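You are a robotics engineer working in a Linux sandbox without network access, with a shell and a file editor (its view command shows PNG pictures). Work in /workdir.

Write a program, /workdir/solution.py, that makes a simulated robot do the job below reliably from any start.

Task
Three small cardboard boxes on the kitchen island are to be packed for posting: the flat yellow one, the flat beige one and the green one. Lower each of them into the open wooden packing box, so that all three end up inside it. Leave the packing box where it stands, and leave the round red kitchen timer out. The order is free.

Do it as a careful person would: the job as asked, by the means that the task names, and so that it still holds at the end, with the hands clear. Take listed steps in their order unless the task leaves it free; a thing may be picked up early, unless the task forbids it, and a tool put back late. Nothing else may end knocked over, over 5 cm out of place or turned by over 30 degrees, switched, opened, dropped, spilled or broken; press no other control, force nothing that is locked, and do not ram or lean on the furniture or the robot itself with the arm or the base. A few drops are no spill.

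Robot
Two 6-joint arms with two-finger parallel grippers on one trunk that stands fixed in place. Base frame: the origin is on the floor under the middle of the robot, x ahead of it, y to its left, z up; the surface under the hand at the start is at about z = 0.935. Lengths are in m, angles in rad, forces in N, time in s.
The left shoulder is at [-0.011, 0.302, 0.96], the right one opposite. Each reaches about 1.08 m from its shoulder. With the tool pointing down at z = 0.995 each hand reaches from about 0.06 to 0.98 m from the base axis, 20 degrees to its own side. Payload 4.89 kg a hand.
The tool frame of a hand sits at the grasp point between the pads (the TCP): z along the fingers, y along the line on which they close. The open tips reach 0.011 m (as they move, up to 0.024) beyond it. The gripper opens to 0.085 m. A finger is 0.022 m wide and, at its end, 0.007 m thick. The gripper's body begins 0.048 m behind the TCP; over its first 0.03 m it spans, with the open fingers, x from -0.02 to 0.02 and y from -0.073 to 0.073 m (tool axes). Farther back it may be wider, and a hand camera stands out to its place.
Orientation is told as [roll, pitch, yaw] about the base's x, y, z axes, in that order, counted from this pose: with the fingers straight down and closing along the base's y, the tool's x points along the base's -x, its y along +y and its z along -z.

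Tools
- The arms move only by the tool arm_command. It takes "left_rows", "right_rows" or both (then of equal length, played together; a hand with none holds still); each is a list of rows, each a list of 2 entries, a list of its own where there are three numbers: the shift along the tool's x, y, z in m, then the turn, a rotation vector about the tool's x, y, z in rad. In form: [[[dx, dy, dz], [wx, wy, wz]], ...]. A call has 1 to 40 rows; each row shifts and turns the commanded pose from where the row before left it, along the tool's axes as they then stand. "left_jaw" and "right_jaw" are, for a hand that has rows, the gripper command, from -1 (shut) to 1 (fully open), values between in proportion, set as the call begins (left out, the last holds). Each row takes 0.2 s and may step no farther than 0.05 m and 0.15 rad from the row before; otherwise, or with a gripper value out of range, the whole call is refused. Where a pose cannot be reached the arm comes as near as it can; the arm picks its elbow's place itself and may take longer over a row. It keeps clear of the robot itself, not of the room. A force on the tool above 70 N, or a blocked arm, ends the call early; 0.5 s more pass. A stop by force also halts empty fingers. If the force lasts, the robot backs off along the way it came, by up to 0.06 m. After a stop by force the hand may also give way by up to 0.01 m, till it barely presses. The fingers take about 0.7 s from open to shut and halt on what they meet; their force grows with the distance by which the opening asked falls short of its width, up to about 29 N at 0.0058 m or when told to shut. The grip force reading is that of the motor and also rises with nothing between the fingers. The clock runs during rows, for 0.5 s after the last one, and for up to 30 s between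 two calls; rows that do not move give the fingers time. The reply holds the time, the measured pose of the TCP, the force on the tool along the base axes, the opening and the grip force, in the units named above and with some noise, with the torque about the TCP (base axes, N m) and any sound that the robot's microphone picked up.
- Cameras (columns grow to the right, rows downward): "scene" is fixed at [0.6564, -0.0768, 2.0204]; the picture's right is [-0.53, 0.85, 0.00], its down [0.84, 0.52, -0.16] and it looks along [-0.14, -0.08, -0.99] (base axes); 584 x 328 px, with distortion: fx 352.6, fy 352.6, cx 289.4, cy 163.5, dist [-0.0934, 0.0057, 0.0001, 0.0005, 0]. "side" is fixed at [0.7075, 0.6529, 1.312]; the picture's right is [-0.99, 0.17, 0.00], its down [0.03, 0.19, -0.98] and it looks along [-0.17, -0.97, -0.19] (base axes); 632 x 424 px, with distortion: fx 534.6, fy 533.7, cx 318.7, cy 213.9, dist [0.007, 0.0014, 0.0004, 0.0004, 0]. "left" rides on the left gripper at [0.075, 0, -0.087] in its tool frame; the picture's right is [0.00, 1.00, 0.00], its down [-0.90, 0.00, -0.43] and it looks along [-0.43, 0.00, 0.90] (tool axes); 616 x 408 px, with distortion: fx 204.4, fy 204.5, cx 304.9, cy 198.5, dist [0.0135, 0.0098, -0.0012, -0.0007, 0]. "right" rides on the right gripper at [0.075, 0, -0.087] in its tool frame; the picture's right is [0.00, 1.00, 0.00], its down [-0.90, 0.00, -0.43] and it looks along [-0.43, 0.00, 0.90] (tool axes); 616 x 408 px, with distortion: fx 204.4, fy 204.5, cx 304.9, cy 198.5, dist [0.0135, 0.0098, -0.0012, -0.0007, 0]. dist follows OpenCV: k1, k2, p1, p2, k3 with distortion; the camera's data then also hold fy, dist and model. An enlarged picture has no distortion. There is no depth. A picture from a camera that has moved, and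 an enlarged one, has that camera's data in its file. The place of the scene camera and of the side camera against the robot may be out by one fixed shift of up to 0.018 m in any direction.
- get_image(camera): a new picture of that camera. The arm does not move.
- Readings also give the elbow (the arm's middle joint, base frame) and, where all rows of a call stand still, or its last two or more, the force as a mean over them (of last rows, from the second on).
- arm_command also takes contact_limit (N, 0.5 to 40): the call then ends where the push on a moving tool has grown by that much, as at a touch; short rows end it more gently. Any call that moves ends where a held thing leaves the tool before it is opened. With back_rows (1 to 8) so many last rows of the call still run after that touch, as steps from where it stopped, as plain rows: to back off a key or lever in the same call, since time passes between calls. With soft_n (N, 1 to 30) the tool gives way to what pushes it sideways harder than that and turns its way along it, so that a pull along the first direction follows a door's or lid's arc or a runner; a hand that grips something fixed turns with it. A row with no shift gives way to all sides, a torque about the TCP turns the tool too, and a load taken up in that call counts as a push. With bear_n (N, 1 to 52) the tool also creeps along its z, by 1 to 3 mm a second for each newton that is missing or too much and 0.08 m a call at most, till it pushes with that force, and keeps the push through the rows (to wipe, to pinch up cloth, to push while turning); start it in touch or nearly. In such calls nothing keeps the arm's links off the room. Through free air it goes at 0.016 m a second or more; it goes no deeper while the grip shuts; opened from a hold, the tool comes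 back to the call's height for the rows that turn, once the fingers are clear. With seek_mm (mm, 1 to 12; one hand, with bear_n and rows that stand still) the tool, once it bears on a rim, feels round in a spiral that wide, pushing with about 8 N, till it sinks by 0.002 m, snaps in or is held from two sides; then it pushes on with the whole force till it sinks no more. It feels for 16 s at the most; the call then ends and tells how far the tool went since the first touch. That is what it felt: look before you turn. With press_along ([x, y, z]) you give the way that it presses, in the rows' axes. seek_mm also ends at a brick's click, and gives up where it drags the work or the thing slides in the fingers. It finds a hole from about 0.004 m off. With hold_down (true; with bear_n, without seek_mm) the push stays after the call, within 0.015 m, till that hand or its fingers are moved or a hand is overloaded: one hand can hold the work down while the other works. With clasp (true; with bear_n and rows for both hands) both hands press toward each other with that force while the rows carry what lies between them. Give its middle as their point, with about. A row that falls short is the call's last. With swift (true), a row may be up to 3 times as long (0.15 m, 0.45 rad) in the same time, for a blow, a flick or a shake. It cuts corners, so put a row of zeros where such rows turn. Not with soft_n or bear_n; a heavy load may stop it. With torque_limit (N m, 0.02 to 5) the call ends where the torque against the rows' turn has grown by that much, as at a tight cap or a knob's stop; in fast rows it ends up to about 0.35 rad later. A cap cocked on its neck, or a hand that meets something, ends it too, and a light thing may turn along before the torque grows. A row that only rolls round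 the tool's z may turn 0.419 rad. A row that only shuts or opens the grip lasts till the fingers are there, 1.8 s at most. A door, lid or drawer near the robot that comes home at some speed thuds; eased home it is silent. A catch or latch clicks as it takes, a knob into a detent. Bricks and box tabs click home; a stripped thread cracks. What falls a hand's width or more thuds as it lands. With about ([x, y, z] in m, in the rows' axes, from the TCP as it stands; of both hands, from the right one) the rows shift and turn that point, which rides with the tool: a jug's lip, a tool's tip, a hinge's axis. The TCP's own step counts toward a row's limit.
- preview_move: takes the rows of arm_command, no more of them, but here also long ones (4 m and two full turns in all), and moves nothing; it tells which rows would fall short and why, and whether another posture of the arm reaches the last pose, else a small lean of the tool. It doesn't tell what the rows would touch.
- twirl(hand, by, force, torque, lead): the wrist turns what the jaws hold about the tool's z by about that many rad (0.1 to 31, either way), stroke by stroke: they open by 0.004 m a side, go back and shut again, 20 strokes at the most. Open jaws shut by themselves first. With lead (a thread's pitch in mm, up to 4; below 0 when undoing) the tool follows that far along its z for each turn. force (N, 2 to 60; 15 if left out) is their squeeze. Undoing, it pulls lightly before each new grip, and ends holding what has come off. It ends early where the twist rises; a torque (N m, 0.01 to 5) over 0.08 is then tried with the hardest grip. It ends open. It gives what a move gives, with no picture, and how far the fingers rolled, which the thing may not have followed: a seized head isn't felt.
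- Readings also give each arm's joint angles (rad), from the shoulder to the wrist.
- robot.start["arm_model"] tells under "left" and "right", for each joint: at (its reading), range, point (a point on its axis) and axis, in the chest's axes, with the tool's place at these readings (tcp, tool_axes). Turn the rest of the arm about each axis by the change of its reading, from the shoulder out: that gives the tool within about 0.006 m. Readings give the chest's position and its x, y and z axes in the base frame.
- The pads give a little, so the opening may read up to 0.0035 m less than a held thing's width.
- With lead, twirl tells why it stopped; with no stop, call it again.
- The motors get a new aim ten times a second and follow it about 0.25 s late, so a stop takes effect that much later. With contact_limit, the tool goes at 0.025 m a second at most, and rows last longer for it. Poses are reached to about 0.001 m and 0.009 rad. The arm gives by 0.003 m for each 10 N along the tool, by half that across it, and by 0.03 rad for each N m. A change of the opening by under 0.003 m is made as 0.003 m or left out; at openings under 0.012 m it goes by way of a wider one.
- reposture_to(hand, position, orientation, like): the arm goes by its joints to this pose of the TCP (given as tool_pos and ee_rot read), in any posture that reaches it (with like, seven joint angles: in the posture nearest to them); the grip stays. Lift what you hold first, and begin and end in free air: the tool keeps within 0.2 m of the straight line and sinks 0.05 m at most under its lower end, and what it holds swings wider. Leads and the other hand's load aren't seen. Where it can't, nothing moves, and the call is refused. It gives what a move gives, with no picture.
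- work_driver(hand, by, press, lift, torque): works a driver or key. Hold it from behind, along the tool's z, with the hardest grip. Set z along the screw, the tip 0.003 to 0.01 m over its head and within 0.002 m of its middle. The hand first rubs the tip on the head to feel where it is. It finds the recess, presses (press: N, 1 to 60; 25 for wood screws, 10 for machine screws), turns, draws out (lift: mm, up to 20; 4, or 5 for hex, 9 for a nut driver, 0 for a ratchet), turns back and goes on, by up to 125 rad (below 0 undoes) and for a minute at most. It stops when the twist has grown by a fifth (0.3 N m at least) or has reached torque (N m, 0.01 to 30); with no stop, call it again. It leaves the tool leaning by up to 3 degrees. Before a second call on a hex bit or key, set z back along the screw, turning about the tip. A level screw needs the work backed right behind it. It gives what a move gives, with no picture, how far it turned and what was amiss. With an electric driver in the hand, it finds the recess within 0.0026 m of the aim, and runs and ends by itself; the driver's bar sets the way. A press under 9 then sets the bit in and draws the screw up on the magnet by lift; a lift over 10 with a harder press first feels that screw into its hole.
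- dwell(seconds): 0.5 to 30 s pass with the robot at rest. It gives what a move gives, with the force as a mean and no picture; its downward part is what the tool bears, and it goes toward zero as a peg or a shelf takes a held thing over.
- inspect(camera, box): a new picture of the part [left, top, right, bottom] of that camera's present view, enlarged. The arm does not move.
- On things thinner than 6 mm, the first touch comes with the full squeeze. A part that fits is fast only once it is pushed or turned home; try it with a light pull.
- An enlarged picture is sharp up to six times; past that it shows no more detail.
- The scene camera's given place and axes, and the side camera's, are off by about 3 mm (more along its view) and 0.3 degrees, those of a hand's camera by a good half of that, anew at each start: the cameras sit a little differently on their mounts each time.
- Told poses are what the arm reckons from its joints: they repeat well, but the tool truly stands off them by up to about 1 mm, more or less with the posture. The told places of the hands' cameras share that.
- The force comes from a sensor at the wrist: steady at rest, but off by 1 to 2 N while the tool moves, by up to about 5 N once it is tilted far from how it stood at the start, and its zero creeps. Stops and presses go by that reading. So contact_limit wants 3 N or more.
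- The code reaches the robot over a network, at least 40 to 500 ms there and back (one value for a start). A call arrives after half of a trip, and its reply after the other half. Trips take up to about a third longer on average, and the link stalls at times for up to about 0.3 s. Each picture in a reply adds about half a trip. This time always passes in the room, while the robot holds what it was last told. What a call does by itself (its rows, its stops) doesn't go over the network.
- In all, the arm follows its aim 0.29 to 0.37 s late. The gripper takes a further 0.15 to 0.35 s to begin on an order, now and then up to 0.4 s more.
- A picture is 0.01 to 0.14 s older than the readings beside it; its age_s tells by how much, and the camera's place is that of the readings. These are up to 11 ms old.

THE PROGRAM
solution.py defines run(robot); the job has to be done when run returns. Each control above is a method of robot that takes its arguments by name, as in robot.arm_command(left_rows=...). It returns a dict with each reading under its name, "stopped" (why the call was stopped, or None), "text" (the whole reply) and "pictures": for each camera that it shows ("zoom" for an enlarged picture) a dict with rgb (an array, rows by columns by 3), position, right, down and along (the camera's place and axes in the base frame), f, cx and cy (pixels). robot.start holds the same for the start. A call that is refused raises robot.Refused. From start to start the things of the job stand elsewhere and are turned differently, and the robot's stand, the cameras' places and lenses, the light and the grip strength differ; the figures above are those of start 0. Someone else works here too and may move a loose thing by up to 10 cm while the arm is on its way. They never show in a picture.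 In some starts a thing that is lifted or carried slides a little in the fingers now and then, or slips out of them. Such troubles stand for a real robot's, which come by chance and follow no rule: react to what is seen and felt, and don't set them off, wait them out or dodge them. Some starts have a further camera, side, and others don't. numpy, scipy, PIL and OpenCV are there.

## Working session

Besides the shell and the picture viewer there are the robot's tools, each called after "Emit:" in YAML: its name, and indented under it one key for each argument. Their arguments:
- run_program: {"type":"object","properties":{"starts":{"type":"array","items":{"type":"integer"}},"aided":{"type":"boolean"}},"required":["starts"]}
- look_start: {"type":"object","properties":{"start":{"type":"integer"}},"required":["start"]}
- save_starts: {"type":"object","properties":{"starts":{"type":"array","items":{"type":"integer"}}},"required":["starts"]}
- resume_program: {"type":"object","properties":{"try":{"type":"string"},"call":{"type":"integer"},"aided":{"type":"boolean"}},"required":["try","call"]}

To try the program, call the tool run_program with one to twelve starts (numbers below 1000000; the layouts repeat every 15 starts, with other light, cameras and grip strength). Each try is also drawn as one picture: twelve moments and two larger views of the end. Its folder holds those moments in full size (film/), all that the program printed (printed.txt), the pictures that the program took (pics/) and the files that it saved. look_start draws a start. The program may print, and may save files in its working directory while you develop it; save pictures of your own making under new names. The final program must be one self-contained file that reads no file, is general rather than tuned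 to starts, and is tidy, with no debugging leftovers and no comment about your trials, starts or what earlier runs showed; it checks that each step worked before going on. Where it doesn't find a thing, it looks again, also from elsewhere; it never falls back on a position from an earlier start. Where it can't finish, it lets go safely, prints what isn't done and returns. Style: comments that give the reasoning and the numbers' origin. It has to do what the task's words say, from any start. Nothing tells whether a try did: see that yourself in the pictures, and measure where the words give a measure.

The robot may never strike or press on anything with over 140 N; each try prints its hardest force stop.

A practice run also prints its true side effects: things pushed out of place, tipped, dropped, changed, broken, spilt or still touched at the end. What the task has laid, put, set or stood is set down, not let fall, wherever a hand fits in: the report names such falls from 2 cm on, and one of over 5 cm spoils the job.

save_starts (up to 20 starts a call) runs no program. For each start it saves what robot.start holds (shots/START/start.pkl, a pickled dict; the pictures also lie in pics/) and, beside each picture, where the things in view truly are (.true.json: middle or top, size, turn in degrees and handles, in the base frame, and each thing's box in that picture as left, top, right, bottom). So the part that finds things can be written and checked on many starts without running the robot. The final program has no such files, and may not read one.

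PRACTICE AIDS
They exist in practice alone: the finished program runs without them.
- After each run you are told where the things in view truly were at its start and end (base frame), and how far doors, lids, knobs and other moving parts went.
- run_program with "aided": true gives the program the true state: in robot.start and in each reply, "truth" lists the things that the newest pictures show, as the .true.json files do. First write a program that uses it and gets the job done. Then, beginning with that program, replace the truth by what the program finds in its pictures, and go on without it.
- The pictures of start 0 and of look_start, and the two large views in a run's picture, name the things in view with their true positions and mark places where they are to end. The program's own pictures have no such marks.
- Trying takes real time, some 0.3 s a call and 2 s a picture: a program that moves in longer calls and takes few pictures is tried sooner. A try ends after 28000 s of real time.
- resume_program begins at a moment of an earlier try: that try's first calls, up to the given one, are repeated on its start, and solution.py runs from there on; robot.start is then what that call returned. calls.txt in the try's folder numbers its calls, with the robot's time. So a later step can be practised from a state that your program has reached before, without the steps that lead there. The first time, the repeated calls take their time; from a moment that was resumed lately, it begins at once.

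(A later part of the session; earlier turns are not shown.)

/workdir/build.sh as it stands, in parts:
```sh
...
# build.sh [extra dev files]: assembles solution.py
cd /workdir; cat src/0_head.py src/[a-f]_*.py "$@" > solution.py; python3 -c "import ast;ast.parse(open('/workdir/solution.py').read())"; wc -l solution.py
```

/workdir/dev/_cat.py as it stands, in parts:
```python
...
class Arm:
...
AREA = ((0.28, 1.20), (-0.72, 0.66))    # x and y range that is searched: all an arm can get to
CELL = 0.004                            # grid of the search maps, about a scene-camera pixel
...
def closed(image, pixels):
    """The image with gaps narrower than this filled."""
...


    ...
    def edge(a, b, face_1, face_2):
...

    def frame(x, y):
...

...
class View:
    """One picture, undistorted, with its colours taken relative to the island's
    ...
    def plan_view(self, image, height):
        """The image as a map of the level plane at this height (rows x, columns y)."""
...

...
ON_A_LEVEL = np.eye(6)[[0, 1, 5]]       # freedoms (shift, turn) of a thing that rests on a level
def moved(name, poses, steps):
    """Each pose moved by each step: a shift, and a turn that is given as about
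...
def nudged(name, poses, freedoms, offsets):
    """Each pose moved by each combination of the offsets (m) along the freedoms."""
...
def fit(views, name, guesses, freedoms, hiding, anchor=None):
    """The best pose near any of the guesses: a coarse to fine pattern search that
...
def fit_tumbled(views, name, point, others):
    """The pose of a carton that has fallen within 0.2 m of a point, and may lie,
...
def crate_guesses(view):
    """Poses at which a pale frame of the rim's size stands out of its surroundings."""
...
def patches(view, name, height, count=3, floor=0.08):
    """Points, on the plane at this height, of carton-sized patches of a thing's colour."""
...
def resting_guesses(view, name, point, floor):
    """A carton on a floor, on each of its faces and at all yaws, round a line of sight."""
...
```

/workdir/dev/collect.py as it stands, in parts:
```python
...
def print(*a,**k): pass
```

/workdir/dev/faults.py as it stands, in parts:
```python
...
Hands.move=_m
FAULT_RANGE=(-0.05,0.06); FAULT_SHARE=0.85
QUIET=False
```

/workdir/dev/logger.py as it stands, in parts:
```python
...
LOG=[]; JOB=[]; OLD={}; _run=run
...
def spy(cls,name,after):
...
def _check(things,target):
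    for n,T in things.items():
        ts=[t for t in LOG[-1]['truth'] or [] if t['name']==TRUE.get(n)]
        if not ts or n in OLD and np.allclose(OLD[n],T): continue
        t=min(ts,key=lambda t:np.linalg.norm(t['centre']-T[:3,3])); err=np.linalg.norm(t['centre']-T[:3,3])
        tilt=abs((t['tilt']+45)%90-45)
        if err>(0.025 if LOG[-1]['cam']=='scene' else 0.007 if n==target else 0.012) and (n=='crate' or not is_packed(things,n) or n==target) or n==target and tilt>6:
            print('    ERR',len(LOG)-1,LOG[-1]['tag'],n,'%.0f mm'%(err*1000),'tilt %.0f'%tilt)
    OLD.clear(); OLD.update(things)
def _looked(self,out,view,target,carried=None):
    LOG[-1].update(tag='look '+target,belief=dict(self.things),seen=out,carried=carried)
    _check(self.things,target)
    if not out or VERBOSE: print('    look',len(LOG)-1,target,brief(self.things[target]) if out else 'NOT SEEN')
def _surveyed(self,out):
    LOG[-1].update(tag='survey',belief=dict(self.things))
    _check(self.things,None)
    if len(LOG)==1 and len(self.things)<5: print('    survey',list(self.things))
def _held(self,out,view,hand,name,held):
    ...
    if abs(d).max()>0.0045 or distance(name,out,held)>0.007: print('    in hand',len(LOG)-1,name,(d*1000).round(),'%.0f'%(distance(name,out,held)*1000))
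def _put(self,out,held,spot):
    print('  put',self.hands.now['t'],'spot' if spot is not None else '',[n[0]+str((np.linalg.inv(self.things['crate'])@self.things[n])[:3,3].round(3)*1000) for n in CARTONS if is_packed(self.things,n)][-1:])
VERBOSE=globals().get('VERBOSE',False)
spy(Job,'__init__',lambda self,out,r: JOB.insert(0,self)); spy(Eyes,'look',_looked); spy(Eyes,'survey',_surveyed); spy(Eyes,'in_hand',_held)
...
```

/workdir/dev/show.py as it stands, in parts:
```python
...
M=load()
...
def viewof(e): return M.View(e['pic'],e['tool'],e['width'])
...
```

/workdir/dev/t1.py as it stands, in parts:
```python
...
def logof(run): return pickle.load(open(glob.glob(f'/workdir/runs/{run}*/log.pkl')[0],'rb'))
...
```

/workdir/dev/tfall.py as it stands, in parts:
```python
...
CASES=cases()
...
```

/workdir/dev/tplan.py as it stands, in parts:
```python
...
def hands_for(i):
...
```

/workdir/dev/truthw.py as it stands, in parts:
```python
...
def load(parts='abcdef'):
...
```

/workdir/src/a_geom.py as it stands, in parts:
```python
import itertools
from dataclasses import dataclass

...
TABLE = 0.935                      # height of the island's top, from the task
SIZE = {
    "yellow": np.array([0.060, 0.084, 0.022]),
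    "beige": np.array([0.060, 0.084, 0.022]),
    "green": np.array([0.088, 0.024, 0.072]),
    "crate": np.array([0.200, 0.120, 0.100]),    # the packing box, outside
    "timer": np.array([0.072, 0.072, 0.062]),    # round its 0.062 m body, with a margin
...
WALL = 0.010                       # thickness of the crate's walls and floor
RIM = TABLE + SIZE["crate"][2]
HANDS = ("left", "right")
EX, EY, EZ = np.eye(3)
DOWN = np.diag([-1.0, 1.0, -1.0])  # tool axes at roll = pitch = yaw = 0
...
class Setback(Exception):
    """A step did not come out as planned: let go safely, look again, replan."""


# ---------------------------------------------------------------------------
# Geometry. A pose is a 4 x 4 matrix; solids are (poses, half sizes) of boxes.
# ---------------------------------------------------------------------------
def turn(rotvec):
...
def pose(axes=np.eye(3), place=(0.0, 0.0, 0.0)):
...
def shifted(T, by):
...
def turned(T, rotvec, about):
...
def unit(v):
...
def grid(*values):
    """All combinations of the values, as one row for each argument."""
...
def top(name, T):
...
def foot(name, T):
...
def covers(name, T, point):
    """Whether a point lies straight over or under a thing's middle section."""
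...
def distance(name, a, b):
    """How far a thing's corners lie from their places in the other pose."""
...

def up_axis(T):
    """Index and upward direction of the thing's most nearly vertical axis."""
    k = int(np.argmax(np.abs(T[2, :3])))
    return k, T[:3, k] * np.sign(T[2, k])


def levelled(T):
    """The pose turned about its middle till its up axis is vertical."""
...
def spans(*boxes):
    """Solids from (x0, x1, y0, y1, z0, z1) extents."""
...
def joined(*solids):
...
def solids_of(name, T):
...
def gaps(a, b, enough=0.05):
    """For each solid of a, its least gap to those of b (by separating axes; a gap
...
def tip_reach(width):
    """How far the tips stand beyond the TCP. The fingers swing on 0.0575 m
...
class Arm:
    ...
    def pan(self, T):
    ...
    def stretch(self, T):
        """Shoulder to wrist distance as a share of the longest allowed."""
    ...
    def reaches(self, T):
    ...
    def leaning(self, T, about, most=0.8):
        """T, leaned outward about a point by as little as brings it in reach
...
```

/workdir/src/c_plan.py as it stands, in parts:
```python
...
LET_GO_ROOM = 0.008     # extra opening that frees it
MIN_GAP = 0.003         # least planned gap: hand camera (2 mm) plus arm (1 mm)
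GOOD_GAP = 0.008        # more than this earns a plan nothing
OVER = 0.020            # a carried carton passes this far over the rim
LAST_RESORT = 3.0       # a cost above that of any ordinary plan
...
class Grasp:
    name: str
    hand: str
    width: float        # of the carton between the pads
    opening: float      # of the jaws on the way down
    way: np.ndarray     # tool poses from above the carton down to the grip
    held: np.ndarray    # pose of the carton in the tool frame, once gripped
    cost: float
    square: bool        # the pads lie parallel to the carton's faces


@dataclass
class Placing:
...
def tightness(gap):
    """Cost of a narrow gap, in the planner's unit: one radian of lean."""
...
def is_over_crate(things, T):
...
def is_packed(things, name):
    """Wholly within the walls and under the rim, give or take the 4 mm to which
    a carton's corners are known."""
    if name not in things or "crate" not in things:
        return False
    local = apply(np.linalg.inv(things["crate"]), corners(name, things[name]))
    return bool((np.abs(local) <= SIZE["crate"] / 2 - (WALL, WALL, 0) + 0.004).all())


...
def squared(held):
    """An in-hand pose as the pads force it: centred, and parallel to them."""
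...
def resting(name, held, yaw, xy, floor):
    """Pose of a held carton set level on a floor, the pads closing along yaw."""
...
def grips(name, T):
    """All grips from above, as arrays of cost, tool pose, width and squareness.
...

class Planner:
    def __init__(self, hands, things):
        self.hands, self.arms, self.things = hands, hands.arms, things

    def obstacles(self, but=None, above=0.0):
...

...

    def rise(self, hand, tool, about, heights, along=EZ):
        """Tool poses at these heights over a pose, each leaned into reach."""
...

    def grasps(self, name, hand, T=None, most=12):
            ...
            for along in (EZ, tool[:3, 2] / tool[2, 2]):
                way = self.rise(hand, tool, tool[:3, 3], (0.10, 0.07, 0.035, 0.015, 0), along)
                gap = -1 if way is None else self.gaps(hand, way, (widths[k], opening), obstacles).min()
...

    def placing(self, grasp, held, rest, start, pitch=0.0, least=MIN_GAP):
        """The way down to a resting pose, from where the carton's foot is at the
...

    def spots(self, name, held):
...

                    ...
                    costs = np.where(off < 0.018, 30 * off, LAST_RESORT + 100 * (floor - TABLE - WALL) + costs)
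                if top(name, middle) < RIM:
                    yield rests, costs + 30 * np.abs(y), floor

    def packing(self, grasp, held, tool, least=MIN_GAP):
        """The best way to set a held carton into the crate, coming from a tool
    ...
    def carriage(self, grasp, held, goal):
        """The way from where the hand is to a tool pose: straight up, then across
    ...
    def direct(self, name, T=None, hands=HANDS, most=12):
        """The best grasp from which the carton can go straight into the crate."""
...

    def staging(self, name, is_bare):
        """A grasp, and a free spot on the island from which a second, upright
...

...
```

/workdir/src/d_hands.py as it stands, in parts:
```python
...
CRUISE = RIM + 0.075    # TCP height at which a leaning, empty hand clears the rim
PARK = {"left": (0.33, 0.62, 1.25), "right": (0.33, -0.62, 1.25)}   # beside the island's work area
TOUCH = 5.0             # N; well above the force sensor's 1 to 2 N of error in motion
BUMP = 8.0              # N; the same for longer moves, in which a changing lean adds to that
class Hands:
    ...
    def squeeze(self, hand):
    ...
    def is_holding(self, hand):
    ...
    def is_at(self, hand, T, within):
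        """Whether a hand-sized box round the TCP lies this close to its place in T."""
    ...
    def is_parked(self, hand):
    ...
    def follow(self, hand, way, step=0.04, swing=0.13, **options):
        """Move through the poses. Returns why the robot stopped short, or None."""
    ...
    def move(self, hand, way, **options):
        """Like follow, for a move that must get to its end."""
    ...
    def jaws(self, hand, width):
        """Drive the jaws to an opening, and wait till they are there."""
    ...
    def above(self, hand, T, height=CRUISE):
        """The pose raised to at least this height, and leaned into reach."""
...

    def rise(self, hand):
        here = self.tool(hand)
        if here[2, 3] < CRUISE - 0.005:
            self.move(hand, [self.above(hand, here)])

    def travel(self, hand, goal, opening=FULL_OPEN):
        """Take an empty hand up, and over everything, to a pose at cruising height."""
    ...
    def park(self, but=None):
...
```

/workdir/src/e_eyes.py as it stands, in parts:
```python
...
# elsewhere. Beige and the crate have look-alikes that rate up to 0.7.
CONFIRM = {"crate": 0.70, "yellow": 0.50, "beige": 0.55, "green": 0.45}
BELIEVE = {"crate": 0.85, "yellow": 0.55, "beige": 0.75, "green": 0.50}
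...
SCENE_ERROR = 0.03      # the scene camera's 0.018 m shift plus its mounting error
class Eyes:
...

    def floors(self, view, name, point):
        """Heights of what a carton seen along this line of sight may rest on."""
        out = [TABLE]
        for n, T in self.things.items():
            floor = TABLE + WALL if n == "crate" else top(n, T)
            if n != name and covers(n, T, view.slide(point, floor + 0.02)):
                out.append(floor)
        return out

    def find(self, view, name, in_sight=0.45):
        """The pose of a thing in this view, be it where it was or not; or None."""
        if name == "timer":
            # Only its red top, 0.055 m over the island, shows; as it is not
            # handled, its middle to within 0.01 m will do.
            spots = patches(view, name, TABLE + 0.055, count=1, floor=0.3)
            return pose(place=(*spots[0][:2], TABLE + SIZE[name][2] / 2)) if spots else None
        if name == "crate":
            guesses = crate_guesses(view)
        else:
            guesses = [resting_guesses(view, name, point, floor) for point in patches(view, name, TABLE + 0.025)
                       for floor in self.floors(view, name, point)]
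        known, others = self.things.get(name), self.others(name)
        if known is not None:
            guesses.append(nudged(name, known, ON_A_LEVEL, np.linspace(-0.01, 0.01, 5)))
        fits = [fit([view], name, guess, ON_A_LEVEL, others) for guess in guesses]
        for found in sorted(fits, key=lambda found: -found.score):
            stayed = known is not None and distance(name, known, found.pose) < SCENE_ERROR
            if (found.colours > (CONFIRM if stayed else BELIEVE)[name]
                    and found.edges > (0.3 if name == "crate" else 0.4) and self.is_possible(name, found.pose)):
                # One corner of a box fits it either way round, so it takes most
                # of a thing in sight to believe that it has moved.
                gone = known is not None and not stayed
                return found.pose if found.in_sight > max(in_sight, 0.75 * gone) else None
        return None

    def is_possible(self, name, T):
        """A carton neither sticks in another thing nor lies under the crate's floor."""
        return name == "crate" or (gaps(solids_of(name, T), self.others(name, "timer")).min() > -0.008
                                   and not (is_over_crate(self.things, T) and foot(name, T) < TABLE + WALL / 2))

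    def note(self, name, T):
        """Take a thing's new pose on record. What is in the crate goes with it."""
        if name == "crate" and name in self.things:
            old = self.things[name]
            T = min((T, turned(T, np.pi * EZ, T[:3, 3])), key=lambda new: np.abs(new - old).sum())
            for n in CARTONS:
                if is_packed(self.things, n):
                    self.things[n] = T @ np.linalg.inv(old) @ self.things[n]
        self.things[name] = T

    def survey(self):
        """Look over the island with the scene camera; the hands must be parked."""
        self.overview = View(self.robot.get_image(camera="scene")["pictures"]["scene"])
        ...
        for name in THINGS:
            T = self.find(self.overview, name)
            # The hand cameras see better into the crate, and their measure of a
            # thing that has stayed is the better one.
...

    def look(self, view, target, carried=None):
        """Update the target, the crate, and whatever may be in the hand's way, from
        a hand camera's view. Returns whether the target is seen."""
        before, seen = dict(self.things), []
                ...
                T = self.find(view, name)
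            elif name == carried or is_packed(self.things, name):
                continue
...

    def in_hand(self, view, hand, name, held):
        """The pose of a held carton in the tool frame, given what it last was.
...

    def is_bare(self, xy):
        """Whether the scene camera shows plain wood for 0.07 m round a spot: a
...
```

View /workdir/dev/m.png

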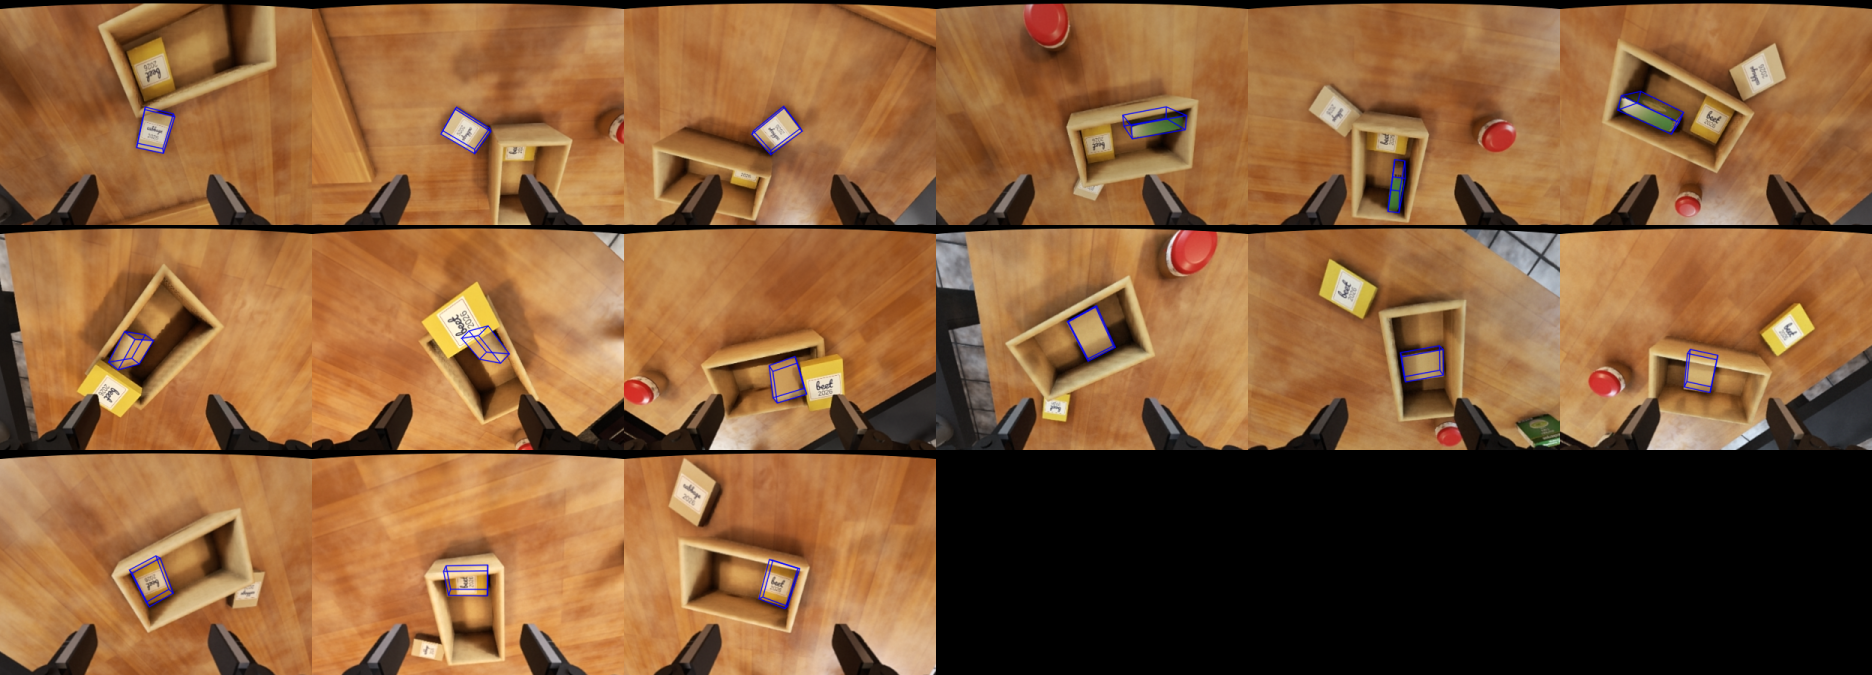

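```bash
cd /workdir && cat > dev/tfall2.py <<'E'
from tfall import *
def two(i):
    run,c,es=CASES[i]; name=es[0]['lost']; views=[viewof(e) for e in es]; b=dict(es[0]['belief'])
    oth=M.joined(*[M.solids_of(n,T) for n,T in b.items()])
    f=M.fit_tumbled(views,name,es[0]['point'],oth)
    conf=[M.fit([v],name,M.nudged(name,f.pose,M.ON_A_LEVEL,np.linspace(-.01,.01,5)),M.ON_A_LEVEL,oth) for v in views]
    false=None
    if len(b)==4 or 'beige' in b or name=='beige':
        big=M.solids_of(name,f.pose); oth2=M.joined(oth,(big[0],big[1]+0.003))
        g=M.fit_tumbled(views,'beige',es[0]['point'],oth2); false=np.round([g.score,g.edges,g.colours,g.in_sight],2)
    return i,name,M.up_axis(f.pose)[0],round(f.pose[2,3],3),[(round(g.edges,2),round(g.colours,2)) for g in conf if g.in_sight>0.6],false
if __name__=='__main__':
    with Pool(2) as P:
        for r in P.map(two,range(len(CASES))):
            lo=min(r[4],key=lambda x:x[1]) if r[4] else None
            print(r[0],r[1],r[2],r[3],'weakest',lo and tuple(map(float,lo)),'false beige',r[5])
E
cd dev && python3 tfall2.py
```

```text
0 yellow 2 0.96 weakest (0.66, 0.79) false beige [0.76 0.36 0.8  0.95]
1 beige 2 0.952 weakest (0.61, 0.89) false beige [0.7  0.34 0.72 0.96]
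2 green 2 0.986 weakest (0.65, 0.7) false beige None
3 yellow 2 1.045 weakest (0.68, 0.95) false beige [0.54 0.29 0.53 0.58]
4 beige 2 0.946 weakest (0.63, 0.95) false beige [0.76 0.38 0.76 1.  ]
5 green 2 0.971 weakest (0.7, 0.8) false beige None
6 yellow 1 0.983 weakest (0.65, 0.59) false beige [0.58 0.35 0.45 0.94]
7 beige 2 0.945 weakest (0.63, 0.87) false beige [0.79 0.41 0.76 1.  ]
8 green 1 0.945 weakest (0.71, 0.88) false beige None
9 yellow 2 0.947 weakest (0.65, 0.95) false beige [0.56 0.42 0.28 0.62]
10 beige 2 0.948 weakest (0.61, 0.91) false beige [0.74 0.38 0.72 1.  ]
11 yellow 2 0.946 weakest (0.69, 0.94) false beige [0.49 0.34 0.29 0.94]
12 beige 2 0.947 weakest (0.66, 0.8) false beige [0.77 0.43 0.68 0.85]
13 yellow 2 1.043 weakest (0.61, 0.94) false beige [0.7  0.35 0.69 0.67]
14 beige 1 0.982 weakest (0.4, 0.55) false beige [0.66 0.43 0.46 0.99]
15 green 1 0.957 weakest (0.61, 0.64) false beige None
16 yellow 2 1.046 weakest (0.67, 0.94) false beige [0.7  0.37 0.66 0.65]
17 beige 2 0.946 weakest (0.58, 0.87) false beige [0.69 0.39 0.62 0.65]
18 green 0 0.98 weakest (0.67, 0.73) false beige None
19 yellow 2 1.044 weakest (0.62, 0.96) false beige [0.53 0.31 0.48 0.55]
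20 beige 2 0.969 weakest (0.56, 0.81) false beige [0.68 0.58 0.2  0.99]
21 green 1 0.947 weakest (0.66, 0.76) false beige None
22 yellow 2 1.045 weakest (0.66, 0.84) false beige [0.51 0.26 0.5  0.95]
23 beige 2 0.944 weakest (0.64, 0.81) false beige [0.77 0.41 0.73 1.  ]
24 green 2 0.968 weakest (0.74, 0.83) false beige None
25 yellow 2 0.948 weakest (0.6, 0.95) false beige [0.58 0.34 0.49 0.6 ]
26 green 2 0.971 weakest (0.66, 0.78) false beige [0.76 0.56 0.41 0.68]
27 yellow 2 0.948 weakest (0.69, 0.96) false beige [0.59 0.37 0.45 0.8 ]
28 beige 2 0.956 weakest (0.71, 0.42) false beige [0.76 0.5  0.5  0.87]
29 green 2 1.075 weakest (0.65, 0.82) false beige None
30 yellow 2 0.96 weakest (0.64, 0.74) false beige [0.7  0.35 0.68 0.8 ]
```

```bash
cd /workdir && python3 - <<'E'
p='src/0_head.py'; s=open(p).read()
open(p,'w').write(s)
p='src/a_geom.py'; s=open(p).read()
s=s.replace("from dataclasses import dataclass","from dataclasses import dataclass, replace")
s=s.replace('''def up_axis(T):''','''def motion(old, new):
    """The least motion that lays a box in one pose onto a box in the other; a box
    is the same after a half turn about any of its axes."""
    twins = new @ pose(turn(np.pi * np.array([0 * EX, EX, EY, EZ])))
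    return min(twins, key=lambda twin: np.abs(twin - old).sum()) @ np.linalg.inv(old)


def up_axis(T):''')
open(p,'w').write(s)

p='src/c_plan.py'; s=open(p).read()
s=s.replace('''    square: bool        # the pads lie parallel to the carton's faces
''','''    square: bool        # the pads lie parallel to the carton's faces
    spot: tuple = None          # (yaw, xy) of a set-down on the island, if one is needed
    pull: np.ndarray = None     # for a drag with shut fingers in place of a grip: its shift
''')
s=s.replace('''    """Wholly within the walls and under the rim, give or take the 4 mm to which
    a carton's corners are known."""''','''    """Wholly within the walls and under the rim, give or take the 4 mm to which
    a carton's corners are known (8 mm in height, along the line of sight)."""''')
s=s.replace('SIZE["crate"] / 2 - (WALL, WALL, 0) + 0.004)','SIZE["crate"] / 2 - (WALL, WALL, 0) + (0.004, 0.004, 0.008))')
s=s.replace('''                if top(name, middle) < RIM:
                    yield rests, costs + 30 * np.abs(y), floor
''','''                # The green one upright on a flat one stands out by 4 mm.
                proud = top(name, middle) - RIM
                if proud < 0.005:
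                    yield rests, costs + 30 * np.abs(y) + LAST_RESORT * (proud > 0), floor
''')
s=s.replace('''    def rise(self, hand, tool, about, heights, along=EZ):''','''    def rise(self, hand, tool, about, heights=APPROACH, along=EZ):''')
s=s.replace("self.rise(hand, tool, tool[:3, 3], (0.10, 0.07, 0.035, 0.015, 0), along)","self.rise(hand, tool, tool[:3, 3], along=along)")
s=s.replace('''OVER = 0.020 ''','''APPROACH = (0.10, 0.07, 0.035, 0.015, 0)    # heights of a way down to a carton; at the
#                         third the tips are still clear of its top
OVER = 0.020 ''')
s=s.replace('''    def placing(self, grasp, held''','''    def corrected(self, grasp, planned_for):
        """The grasp moved along with the newest measure of the carton; or None if
        that is more than a correction, or leaves no room."""
        T = self.things[grasp.name]
        way = motion(planned_for, T) @ grasp.way
        gap = self.gaps(grasp.hand, way[2:], (grasp.width, grasp.opening), self.obstacles(but=grasp.name)).min()
        return replace(grasp, way=way) if distance(grasp.name, planned_for, T) < 0.012 and gap > 0 else None

    def placing(self, grasp, held''')
a=s.index('    def staging(self')
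s=s[:a]+'''    def free_spots(self, name, bare):
        """Those of the bare spots that have 0.1 m of room round them, which is enough
        for the hand at any yaw; the least way round to the crate first."""
        poles = spans(*[(x, x, y, y, TABLE, RIM) for x, y in bare])
        spots = bare[gaps(poles, self.obstacles(but=name), 0.2) > 0.10]
        apart = [np.linalg.norm(spots - self.things[n][:2, 3], axis=1) for n in (name, "crate")]
        return spots[np.argsort(apart[0] + 0.5 * apart[1])]

    def toward(self, name, xy):
        """A level shift of a carton toward a place, of a carton's width at most."""
        way = np.r_[xy - self.things[name][:2, 3], 0]
        return unit(way) * min(np.linalg.norm(way), 0.06)

    def lift(self, grasp, bare):
        """The way up from a grip. Where there is room it slants toward the open
        island, so that no carton is held high over the island's edge."""
        way, obstacles = grasp.way[-2::-1], self.obstacles(but=grasp.name)
        for xy in self.free_spots(grasp.name, bare)[:5]:
            slanted = shifted(way, np.outer((0.3, 0.7, 1, 1), self.toward(grasp.name, xy)))
            if (self.gaps(grasp.hand, slanted, (grasp.width,), obstacles).min() > MIN_GAP
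                    and gaps(solids_of(grasp.name, slanted @ grasp.held), obstacles).min() > GOOD_GAP
                    and self.arms[grasp.hand].stretch(slanted).max() < 1.004):
                return slanted
        return way

    def staging(self, name, bare):
        """A grasp with a free spot on the island from which a second, upright
        grasp can pack the carton: for one that lies too far out or too near the
        crate for a good grip, or that only the wrong hand reaches."""
        T = levelled(self.things[name])
        costs, tools, widths, _ = grips(name, T)
        tool, width = tools[np.argmin(costs)], widths[np.argmin(costs)]
        plain = squared(np.linalg.inv(tool) @ T)
        packers = [hand for hand in HANDS
                   if self.packing(Grasp(name, hand, width, width, None, plain, 0, True), plain, tool)]
        spots = self.free_spots(name, bare)
        handy = {hand: self.arms[hand].stretch(pose(DOWN, np.c_[spots, [TABLE + 0.06] * len(spots)])) < 0.97
                 for hand in HANDS}
        grasps = sorted((g for hand in HANDS for g in self.grasps(name, hand, most=2)), key=lambda g: g.cost)
        for grasp, packer in itertools.product(grasps, packers):
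            yaw = np.arctan2(grasp.way[-1][1, 1], grasp.way[-1][0, 1])
            for xy, by in itertools.product(spots[handy[grasp.hand] & handy[packer]][:10],
                                            np.radians((0, 30, -30, 60, -60, 90, -90))):
                placing = self.setting_down(grasp, grasp.held, (yaw + by, xy))
                if placing and placing.cost < 0.3 and self.direct(name, placing.rest, [packer], most=1):
                    return replace(grasp, spot=(yaw + by, xy))
        return None

    def setting_down(self, grasp, held, spot, least=MIN_GAP):
        """The way to set a held carton on the island, at a spot (yaw, xy); or None."""
        return self.placing(grasp, held, resting(grasp.name, held, *spot, TABLE), TABLE + 0.03, least=least)

    def drag(self, name, bare):
        """For a carton with no room for a finger beside it, or beyond the reach of
        a grip: a way to set the shut fingertips on it and draw it into the open,
        or, within the crate, to the middle."""
        T, obstacles = self.things[name], self.obstacles(but=name)
        costs, tools = presses(name, T)
        goals = [self.things["crate"][:2, 3]] if is_packed(self.things, name) else self.free_spots(name, bare)[:12]
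        for xy, hand in itertools.product(goals, sorted(HANDS, key=lambda h: self.arms[h].stretch(pose(DOWN, T[:3, 3])))):
            arm, pull = self.arms[hand], self.toward(name, xy)
            slide = np.outer((1 / 3, 2 / 3, 1), pull)
            if np.linalg.norm(pull) < 0.015 or gaps(solids_of(name, shifted(T, slide)), obstacles).min() < -0.005:
                continue
            free = np.nonzero(arm.reaches(tools) & arm.reaches(shifted(tools, pull)))[0]
            if len(free):
                gap = self.gaps(hand, tools[free], (0,), obstacles)
                free = free[np.argsort(costs[free] + tightness(gap) + 99 * (gap < MIN_GAP))][:(gap >= MIN_GAP).sum()]
            for tool, along in ((tool, along) for tool in tools[free[:40]] for along in (EZ, tool[:3, 2] / tool[2, 2])):
                way = self.rise(hand, tool, tool[:3, 3], along=along)
                if way is not None and self.gaps(hand, np.r_[way, shifted(tool, slide)], (0,), obstacles).min() >= MIN_GAP:
                    return Grasp(name, hand, 0, 0, way, None, 0, False, pull=pull)
        return None
'''
s=s.replace('''class Planner:''','''def presses(name, T):
    """All ways to set the shut fingertips on a carton's upper faces, as arrays of
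    cost and tool pose. Off the face's middle the carton turns as it is drawn."""
    halves = T[:3, :3] * np.where(T[2, :3] < 0, -1, 1) * SIZE[name] / 2
    shares = np.concatenate([np.roll(grid((1,), (0, -0.5, 0.5), (0, -0.5, 0.5)), k, 0)
                             for k in range(3) if abs(T[2, k]) > 0.4], 1)
    spot, yaw, bearing, lean = grid(range(shares.shape[1]), np.radians(np.arange(0, 360, 20)),
                                    np.radians(np.arange(0, 360, 45)), (0, 0.25, 0.5, 0.75))
    once = (lean > 0) | (bearing == 0)
    shares, yaw, bearing, lean = shares[:, spot[once].astype(int)], yaw[once], bearing[once], lean[once]
    axes = turn(np.c_[np.cos(bearing), np.sin(bearing), 0 * bearing] * lean[:, None]) @ turn(np.outer(yaw, EZ)) @ DOWN
    sag = np.abs(axes[:, 2, :2]) @ (0.011, 0.007)       # of the tips' lowest corner
    tips = T[:3, 3] + (halves @ shares).T + np.outer(sag, EZ)
    return lean + 0.5 * (np.abs(shares) == 0.5).sum(0), pose(axes, tips - axes[..., 2] * tip_reach(0))


class Planner:''')
open(p,'w').write(s)

p='src/d_hands.py'; s=open(p).read()
s=s.replace('''    def rise(self, hand):
        here = self.tool(hand)
        if here[2, 3] < CRUISE - 0.005:
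            self.move(hand, [self.above(hand, here)])
''','''    def rise(self, hand, height=CRUISE):
        here = self.tool(hand)
        if here[2, 3] < height - 0.005:
            self.move(hand, [self.above(hand, here, height)])
''')
s=s.replace('''PARK = {''','''HIGH = RIM + 0.14       # the same over a carton that may stand on the rim
PARK = {''')
open(p,'w').write(s)

p='src/e_eyes.py'; s=open(p).read()
s=s.replace('CONFIRM = {"crate": 0.70, "yellow": 0.50, "beige": 0.55, "green": 0.45}','CONFIRM = {"crate": 0.70, "yellow": 0.45, "beige": 0.40, "green": 0.45}')
a=s.index('    def floors('); b=s.index('    def is_possible(')
s=s[:a]+'''    def floors(self, view, name, point):
        """Heights of what a carton seen along this line of sight may rest on."""
        levels = [(n, top(n, T)) for n, T in self.things.items() if n != name] + [("crate", TABLE + WALL)]
        return [TABLE] + [level for n, level in levels
                          if n in self.things and covers(n, self.things[n], view.slide(point, level + 0.02))]

    def find(self, view, name, in_sight=0.45):
        """The pose of a thing in this view, be it where it was or not; or None."""
        if name == "timer":
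            # Only its red top, 0.055 m over the island, shows; as it is not
            # handled, its middle to within 0.01 m will do.
            spots = patches(view, name, TABLE + 0.055, count=1, floor=0.3)
            return pose(place=(*spots[0][:2], TABLE + SIZE[name][2] / 2)) if spots else None
        if name == "crate":
            guesses = crate_guesses(view)
        else:
            guesses = [resting_guesses(view, name, point, floor) for point in patches(view, name, TABLE + 0.025)
                       for floor in self.floors(view, name, point)]
        known, others = self.things.get(name), self.others(name)
        if known is not None:
            guesses.append(nudged(name, known, ON_A_LEVEL, np.linspace(-0.01, 0.01, 5)))
        fits = [fit([view], name, guess, ON_A_LEVEL, others) for guess in guesses]
        if known is not None:
            fits[-1].score += 0.08      # more than a look-alike pose gains
        for found in sorted(fits, key=lambda found: -found.score):
            stayed = known is not None and distance(name, known, found.pose) < SCENE_ERROR
            if (found.colours > (CONFIRM if stayed else BELIEVE)[name]
                    and found.edges > (0.3 if name == "crate" else 0.4) and self.is_possible(name, found.pose)):
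                # One corner of a box fits it either way round, so it takes most
                # of a thing in sight to believe that it has moved.
                gone = known is not None and not stayed
                return found.pose if found.in_sight > max(in_sight, 0.75 * gone) else None
        return None

    def find_fallen(self, views, name, point):
        """Put a carton on record that lies near a point, in whatever way."""
        others = self.others(name)
        found = fit_tumbled(views, name, point, others)
        # Most lie level, and then the fit is closer for knowing it.
        flat = levelled(found.pose)
        level = min((TABLE, TABLE + WALL, *[top(n, T) for n, T in self.things.items() if covers(n, T, flat[:3, 3])]),
                    key=lambda z: abs(z - foot(name, flat)) + (z < TABLE + 2 * WALL and
                                                               (z > TABLE) != is_over_crate(self.things, flat)))
        flat = fit(views, name, shifted(flat, EZ * (level - foot(name, flat)))[None], ON_A_LEVEL, others)
        if flat.score > found.score - 0.06 and self.is_possible(name, flat.pose):
            found = flat
        # Cartons rate above 0.5 on both counts, look-alikes on one at most.
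        if min(found.edges, found.colours) > 0.48:
            self.note(name, found.pose)

'''+s[b:]
s=s.replace('''            old = self.things[name]
            T = min((T, turned(T, np.pi * EZ, T[:3, 3])), key=lambda new: np.abs(new - old).sum())
            for n in CARTONS:
                if is_packed(self.things, n):
                    self.things[n] = T @ np.linalg.inv(old) @ self.things[n]
''','''            for n in CARTONS:
                if is_packed(self.things, n):
                    self.things[n] = motion(self.things[name], T) @ self.things[n]
''')
s=s.replace('''    def survey(self):
        """Look over the island with the scene camera; the hands must be parked."""''','''    def survey(self, but=None):
        """Look over the island with the scene camera; the hands must be parked."""''')
s=s.replace('''            T = self.find(self.overview, name)
''','''            T = None if name == but else self.find(self.overview, name)
''')
s=s.replace('''    def look(self, view, target, carried=None):
        """Update the target, the crate, and whatever may be in the hand's way, from
        a hand camera's view. Returns whether the target is seen."""''','''    def look(self, view, target, but=None):
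        """Update the target, the crate, and whatever may be in the hand's way, from
        a hand camera's view. Returns whether the target is seen."""''').replace("name == carried or","name == but or")
a=s.index('    def is_bare(')
s=s[:a]+'''    def bare_spots(self):
        """Places (x, y), 0.024 m apart and easy to reach, with wood for 0.07 m round
        them: a carton's half diagonal (0.052 m) and a margin to the island's edge.
        Holes of a carton's size are closed; the planner knows what lies there."""
        wood = closed(self.overview.plan_view(self.overview.colour["wood"], TABLE), 0.10 / CELL) > 0.5
        cells = np.argwhere(ndimage.distance_transform_edt(wood)[::6, ::6] * CELL > 0.07)
        spots = np.array(AREA)[:, 0] + 6 * CELL * cells
        return spots[(spots[:, 0] < 0.90) & (np.abs(spots[:, 1]) < 0.38)]
'''
open(p,'w').write(s)
E
cat > src/f_job.py <<'E'


# ---------------------------------------------------------------------------
# The job.
# ---------------------------------------------------------------------------
TRIES = 16              # per carton; a slip, a set-down on the way and a drag take one each
SQUEEZE = 0.004         # jaws set this far under a carton's width hold it with 5 to 17 N;
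#                         shut fully they press with 29 N, which crushes the flat ones
EARLY = 0.018           # a touch this high over the floor is not the floor
LOOKOUTS = grid((0.52, 0.86), (0.0, -0.34, 0.34)).T     # 0.2 m round these is all within reach


class Job:
    def __init__(self, robot):
        self.robot, self.hands, self.things = robot, Hands(robot), {}
        self.eyes = Eyes(robot, self.hands, self.things)
        self.planner = Planner(self.hands, self.things)
        self.tries = dict.fromkeys(CARTONS, 0)
        self.grasp = None           # the grasp in force while a carton is in the hand
        self.fallen = set()         # cartons that have slipped and not been set down since

    # Looking ---------------------------------------------------------------
    def look(self, hand, name):
        if not self.eyes.look(self.eyes.view(hand), name):
            raise Setback("it does not show where it should be")

    def survey(self, but=None):
        self.hands.park()
        self.eyes.survey(but)

    def examine(self, name, point):
        """Look for a thing round a point. The hand turns about the vertical through
        the point, which shows it to the camera from three sides."""
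        self.things.pop(name, None)
        middle = np.r_[point[:2], TABLE + 0.04]
        hand = min(HANDS, key=lambda h: self.hands.arms[h].stretch(pose(DOWN, middle)) + 0.2 * self.hands.is_parked(h))
        arm, views = self.hands.arms[hand], []
        for each in HANDS:
            self.hands.rise(each, HIGH)
        self.hands.park(but=hand)
        for yaw in arm.pan(pose(DOWN, middle)) + np.array((-1.9, 0, 1.9)):
            axes = turn(yaw * EZ) @ DOWN
            goal = arm.leaning(pose(axes, np.r_[middle[:2], HIGH] + 0.03 * axes[:, 0]), middle)
            if goal is not None:
                self.hands.travel(hand, goal)
                views.append(self.eyes.view(hand))
                self.eyes.look(views[-1], "crate", but=name)
        if name in CARTONS and views:
            self.eyes.find_fallen(views, name, point)

    def search(self, name):
        """Look all over for a thing that the scene camera does not show."""
        crate = [self.things["crate"][:2, 3]] if "crate" in self.things else []
        for point in (*crate, *LOOKOUTS):
            self.examine(name, point)
            if name in self.things:
                return
        raise Impasse(f"the {name} box is nowhere to be seen")

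    # Taking ----------------------------------------------------------------
    def plan(self, name):
        """The simplest way to get a carton nearer to its place."""
        bare = self.eyes.bare_spots()
        # One that stands in the crate would bar the hand from its floor.
        in_turn = lies_flat(name, self.things[name]) or not any(self.lies_flat(n) for n in self.unpacked())
        grasp = (in_turn and self.planner.direct(name) or self.planner.staging(name, bare)
                 or self.planner.drag(name, bare))
        if not grasp:
            raise Impasse("there is no way to get hold of it")
        return grasp

    def go_over(self, grasp):
        high = self.hands.above(grasp.hand, grasp.way[0])
        if not self.hands.is_at(grasp.hand, high, 0.04) or abs(self.hands.width(grasp.hand) - grasp.opening) > 0.004:
            self.hands.park(but=grasp.hand)
            self.hands.travel(grasp.hand, high, grasp.opening)
        return high

    def approach(self, name):
        """Bring a hand to just over a grasp. It looks from cruising height, plans
        anew, and looks again from close by, so it follows a moved carton."""
        grasp = self.plan(name)
        self.go_over(grasp)
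        self.look(grasp.hand, name)
        for _ in range(3):
            grasp, planned_for = self.plan(name), self.things[name]
            self.hands.move(grasp.hand, [self.go_over(grasp), *grasp.way[:3]], contact_limit=BUMP)
            self.look(grasp.hand, name)
            corrected = self.planner.corrected(grasp, planned_for)
            if corrected:
                return corrected
        raise Setback("its place keeps changing")

    def draw(self, grasp):
        """Press the shut fingertips on a carton and slide it; the pads hold better
        on it than it does on the wood."""
        hand, end = grasp.hand, self.things[grasp.name][:3, 3] + grasp.pull
        if not self.hands.follow(hand, [*grasp.way[2:], shifted(grasp.way[-1], -0.012 * EZ)], contact_limit=TOUCH):
            raise Setback("the fingertips did not meet it")
        here = self.hands.tool(hand)
        self.hands.follow(hand, [shifted(here, grasp.pull)], step=0.004,
                          bear_n=TOUCH, soft_n=2 * TOUCH, press_along=(-here[2, :3]).tolist())
        self.examine(grasp.name, end)

    def pick(self, grasp):
        """Grip the carton and lift it. Returns its pose in the tool frame."""
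        hand, lift = grasp.hand, self.planner.lift(grasp, self.eyes.bare_spots())
        self.hands.move(hand, grasp.way[2:], contact_limit=TOUCH)
        self.hands.jaws(hand, grasp.width - SQUEEZE)
        if self.hands.squeeze(hand) < 3.5:
            self.hands.jaws(hand, grasp.width - SQUEEZE - 0.003)    # the jaws' least step
        if not self.hands.is_holding(hand) or abs(self.hands.width(hand) - grasp.width) > 0.006:
            self.hands.jaws(hand, grasp.opening)
            raise Setback("the jaws did not close on its sides")
        self.grasp = grasp
        self.hands.move(hand, lift, step=0.02)
        self.check_hold()
        return self.eyes.in_hand(self.eyes.view(hand), hand, grasp.name, grasp.held)

    def check_hold(self):
        if not self.hands.is_holding(self.grasp.hand):
            raise Setback("it slipped out of the fingers")

    # Setting down ----------------------------------------------------------
    def hover(self, held):
        """Carry the carton to over its place, and look at it and at the crate
        from there. Returns its in-hand pose and the way down."""
        grasp, hand = self.grasp, self.grasp.hand
        for looks in range(3):
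            # The planned gaps were the margin for what has now been measured.
            placing = (self.planner.setting_down(grasp, held, grasp.spot, least=0) if grasp.spot
                       else self.planner.packing(grasp, held, self.hands.tool(hand), least=0))
            if not placing:
                raise Setback("there is no way to set it down as it is held")
            settled = looks == 2 or looks == 1 and self.hands.is_at(hand, placing.way[0], 0.025)
            self.hands.move(hand, self.planner.carriage(grasp, held, placing.way[0]))
            self.check_hold()
            if settled:
                return held, placing
            view = self.eyes.view(hand)
            held = self.eyes.in_hand(view, hand, grasp.name, held)
            if not self.eyes.look(view, "crate", but=grasp.name) and not grasp.spot:
                raise Setback("the packing box is not where it was")

    def put(self, held):
        """Lower the carton till it is felt to rest, let go, and see where it lies."""
        grasp, hand, name = self.grasp, self.grasp.hand, self.grasp.name
        for last in (False, False, True):
            held, placing = self.hover(held)
            beyond = shifted(placing.way[-1], -0.03 * EZ)       # a carton's thickness and more
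            touched = self.hands.follow(hand, [*placing.way[1:], beyond], contact_limit=TOUCH)
            self.check_hold()
            self.things[name] = self.hands.tool(hand) @ held
            early = self.hands.tool(hand)[2, 3] - placing.way[-1][2, 3]
            if touched and (early < EARLY or last and is_packed(self.things, name)):
                break
        else:
            raise Setback("it does not come to rest where it should")
        self.hands.jaws(hand, grasp.width + LET_GO_ROOM)
        self.grasp = None
        self.fallen.discard(name)
        self.things[name] = placing.rest
        out = [T for T in placing.way[::-1] if T[2, 3] > self.hands.tool(hand)[2, 3]]
        self.hands.move(hand, [*out, self.hands.above(hand, placing.way[0])])
        self.look(hand, name)

    def let_go(self):
        """Set a carton that is still held back where it was taken from, or, if
        the way there is barred, straight down."""
        grasp, hand = self.grasp, self.grasp.hand
        if self.hands.is_holding(hand):
            barred = self.hands.follow(hand, self.planner.carriage(grasp, grasp.held, grasp.way[0]))
            way = [self.hands.tool(hand)] if barred else list(grasp.way)
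            if self.hands.is_holding(hand):
                down = shifted(way[-1], EZ * (TABLE - way[-1][2, 3]))
                self.hands.follow(hand, [*way, down], contact_limit=TOUCH)
        if not self.hands.is_holding(hand):
            self.fallen.add(grasp.name)
        self.hands.jaws(hand, grasp.width + LET_GO_ROOM)
        self.things[grasp.name] = self.hands.tool(hand) @ grasp.held
        self.grasp = None

    # The whole -------------------------------------------------------------
    def pack(self, name):
        """One step with a carton: into the crate if that can be, or else to a better place."""
        if not self.eyes.overview:
            self.survey()
        for needed in ("crate", name):
            if needed not in self.things:
                self.search(needed)
        if name in self.unpacked():
            grasp = self.approach(name)
            if grasp.pull is None:
                self.put(self.pick(grasp))
            else:
                self.draw(grasp)

    def recover(self, name):
        """After a setback: empty the hand, see how the carton lies, and look over
        the whole island, as anything may have moved."""
        if self.grasp:
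            self.let_go()
        if name in self.things:
            self.examine(name, self.things[name][:3, 3])
        self.survey(but=name if name in self.things else None)

    def lies_flat(self, name):
        return lies_flat(name, self.things[name]) if name in self.things else name != "green"

    def unpacked(self):
        """The cartons to work on. One that fell into the crate is set down anew;
        it and any on the rim are in the way and go first, then those that lie flat."""
        def order(n):
            in_the_way = n in self.things and (is_over_crate(self.things, self.things[n]) or top(n, self.things[n]) > RIM)
            return not in_the_way, not self.lies_flat(n)

        return sorted((n for n in CARTONS if self.tries[n] < TRIES
                       and (n in self.fallen or not is_packed(self.things, n))), key=order)

    def attempt(self, step, name):
        try:
            step(name)
            return True
        except (Setback, self.robot.Refused) as why:
            print(f"{name or 'packing'} box: {why}")
            if isinstance(why, Impasse):
                self.tries[name] += TRIES // 3
            return False

    def run(self):
        while True:
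            self.attempt(self.survey, None)
            if not self.unpacked():
                return
            while self.unpacked():
                name = self.unpacked()[0]
                self.tries[name] += 1
                if not self.attempt(self.pack, name) and not self.attempt(self.recover, name):
                    self.attempt(self.recover, name)


def run(robot):
    job = Job(robot)
    job.run()
    undone = [f"the {n} box is not seen inside the packing box" if not is_packed(job.things, n)
              else f"the {n} box fell into the packing box and could not be set down anew"
              for n in CARTONS if n in job.fallen or not is_packed(job.things, n)]
    print(f"Not done: {'; '.join(undone)}." if undone else "All three boxes are inside the packing box.")
E
python3 - <<'E'
p='/workdir/src/a_geom.py'; s=open(p).read()
s=s.replace('''look again, replan."""
''','''look again, replan."""


class Impasse(Setback):
    """A setback that another try is unlikely to mend."""
''')
open(p,'w').write(s)
p='/workdir/dev/logger.py'; s=open(p).read()
s=s.replace("def _looked(self,out,view,target,carried=None):","def _looked(self,out,view,target,but=None):\n    carried=but").replace("def _surveyed(self,out):","def _surveyed(self,out,but=None):")
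s=s.replace("    if not out or VERBOSE: print","    if not out and not (target=='crate' and but) or VERBOSE: print")
s=s.replace("    if len(LOG)==1 and len(self.things)<5:","    if len(LOG)==1 and len(set(self.things)-{'timer'})<4:")
s=s.replace("def _put(self,out,held,spot):","def _put(self,out,held):").replace("'spot' if spot is not None else '',","")
s=s.replace("VERBOSE=globals()",'''def _fell(self,out,views,name,point):
    for e in LOG[-len(views):]: e.update(tag='ring',lost=name,case=len(LOG),point=point,belief={n:T for n,T in self.things.items() if n!=name})
    LOG[-1].update(found=self.things.get(name))
    if name not in self.things: print('    found',len(LOG)-1,name,'NOTHING'); return
    T=self.things[name]; k,up=up_axis(T); p=(np.linalg.inv(self.things['crate'])@T)[:3,3] if 'crate' in self.things else T[:3,3]
    print('    found',len(LOG)-1,name,'(%.3f %.3f) z %.3f up %d tilt %.0f'%(p[0],p[1],T[2,3],k,np.degrees(np.arccos(min(1,up[2]))))); _check(self.things,name)
def _approached(self,out,name):
    if out.spot or out.pull is not None: print('    plan',name,'staging' if out.spot else 'drag %s'%out.pull.round(3))
spy(Eyes,'find_fallen',_fell); spy(Job,'approach',_approached)
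_print=print
def print(*a,**k):
    if not (a and 'left the tool' in str(a[0])) and not str(a[0]).endswith(': fault'): _print(*a,**k)
VERBOSE=globals()''')
s=s.replace("or n==target and tilt>6:","or n==target and abs(tilt-np.degrees(np.arccos(min(1,up_axis(T)[1][2]))))>10 and t['tilt']%90 in (0,1,89):")
open(p,'w').write(s)
p='/workdir/dev/faults.py'; s=open(p).read()
s=s.replace("FAULT_RANGE=(-0.05,0.06); FAULT_SHARE=0.85","FAULT_RANGE=(-0.05,0.04); FAULT_SHARE=0.5")
open(p,'w').write(s)
E
cat > dev/tdrag.py <<'E'
from tfall import *
from tplan import hands_for
for i,(run,c,es) in enumerate(CASES):
    if sys.argv[1:] and str(i) not in sys.argv[1:]: continue
    name=es[0]['lost']; b=dict(es[0]['belief']); H=hands_for(int(run)%15); E=M.Eyes(None,H,b); P=M.Planner(H,b)
    E.overview=M.View(logof('014_start'+run)[0]['pic'])
    cache=f'/tmp/fall{i}.pkl'
    try: b[name]=pickle.load(open(cache,'rb'))
    except FileNotFoundError:
        E.find_fallen([viewof(e) for e in es],name,es[0]['point'])
        if name not in b: print(i,'NOT FOUND'); continue
        pickle.dump(b[name],open(cache,'wb'))
    T=b[name]; t0=time.time(); bare=E.bare_spots(); p=(np.linalg.inv(b['crate'])@T)[:3,3]
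    g=P.direct(name); kind='direct'
    if not g: g=P.staging(name,bare); kind='staging'
    if not g: g=P.drag(name,bare); kind='drag'
    print(i,name,'(%.3f %.3f) z %.3f'%(p[0],p[1],T[2,3]),'tilt %.0f'%np.degrees(np.arccos(min(1,M.up_axis(T)[1][2]))),kind if g else 'NONE',g and g.pull is not None and g.pull.round(3),'%.1fs'%(time.time()-t0))
E
cd dev && python3 tdrag.py
```

```text
0 yellow (-0.055 -0.008) z 0.960 tilt 1 NONE None 0.1s
1 beige (-0.090 -0.115) z 0.946 tilt 0 direct False 0.4s
2 green (0.042 0.026) z 0.986 tilt 3 drag [-0.042 -0.026  0.   ] 0.3s
3 yellow (-0.075 0.026) z 1.046 tilt 0 direct False 0.6s
4 beige (-0.468 0.103) z 0.946 tilt 0 direct False 0.8s
5 green (0.225 -0.190) z 0.971 tilt 0 direct False 0.8s
6 yellow (-0.025 -0.018) z 0.983 tilt 38 direct False 0.4s
7 beige (0.064 -0.155) z 0.946 tilt 0 direct False 0.7s
8 green (0.044 0.129) z 0.947 tilt 0 staging False 1.7s
9 yellow (-0.184 -0.012) z 0.946 tilt 0 direct False 0.5s
10 beige (-0.175 -0.120) z 0.946 tilt 0 direct False 0.8s
11 yellow (-0.076 0.116) z 0.946 tilt 0 direct False 1.3s
12 beige (-0.139 0.051) z 0.946 tilt 0 direct False 0.9s
13 yellow (-0.084 0.007) z 1.043 tilt 5 direct False 0.3s
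14 beige (-0.027 0.016) z 0.982 tilt 25 direct False 0.4s
15 green (0.044 0.001) z 0.957 tilt 0 NONE None 0.6s
16 yellow (0.079 0.031) z 1.046 tilt 0 direct False 0.7s
17 beige (0.244 0.175) z 0.946 tilt 0 direct False 0.9s
18 green (0.144 -0.048) z 0.979 tilt 0 direct False 0.7s
19 yellow (0.064 0.015) z 1.046 tilt 0 direct False 0.6s
20 beige (-0.085 0.097) z 0.969 tilt 42 direct False 0.7s
21 green (0.049 -0.118) z 0.947 tilt 0 drag [-0.037  0.047  0.   ] 0.1s
22 yellow (-0.000 0.062) z 1.045 tilt 2 direct False 1.5s
23 beige (-0.132 0.108) z 0.946 tilt 0 direct False 0.9s
24 green (0.140 0.122) z 0.971 tilt 0 direct False 2.1s
25 yellow (-0.179 0.118) z 0.946 tilt 0 direct False 0.7s
26 green (0.141 0.102) z 0.971 tilt 0 direct False 1.9s
27 yellow (-0.139 -0.118) z 0.946 tilt 0 direct False 1.0s
28 beige (0.018 0.001) z 0.956 tilt 0 staging False 0.6s
29 green (0.072 0.055) z 1.071 tilt 0 direct False 0.6s
30 yellow (0.057 -0.005) z 0.956 tilt 0 NONE None 0.3s
```

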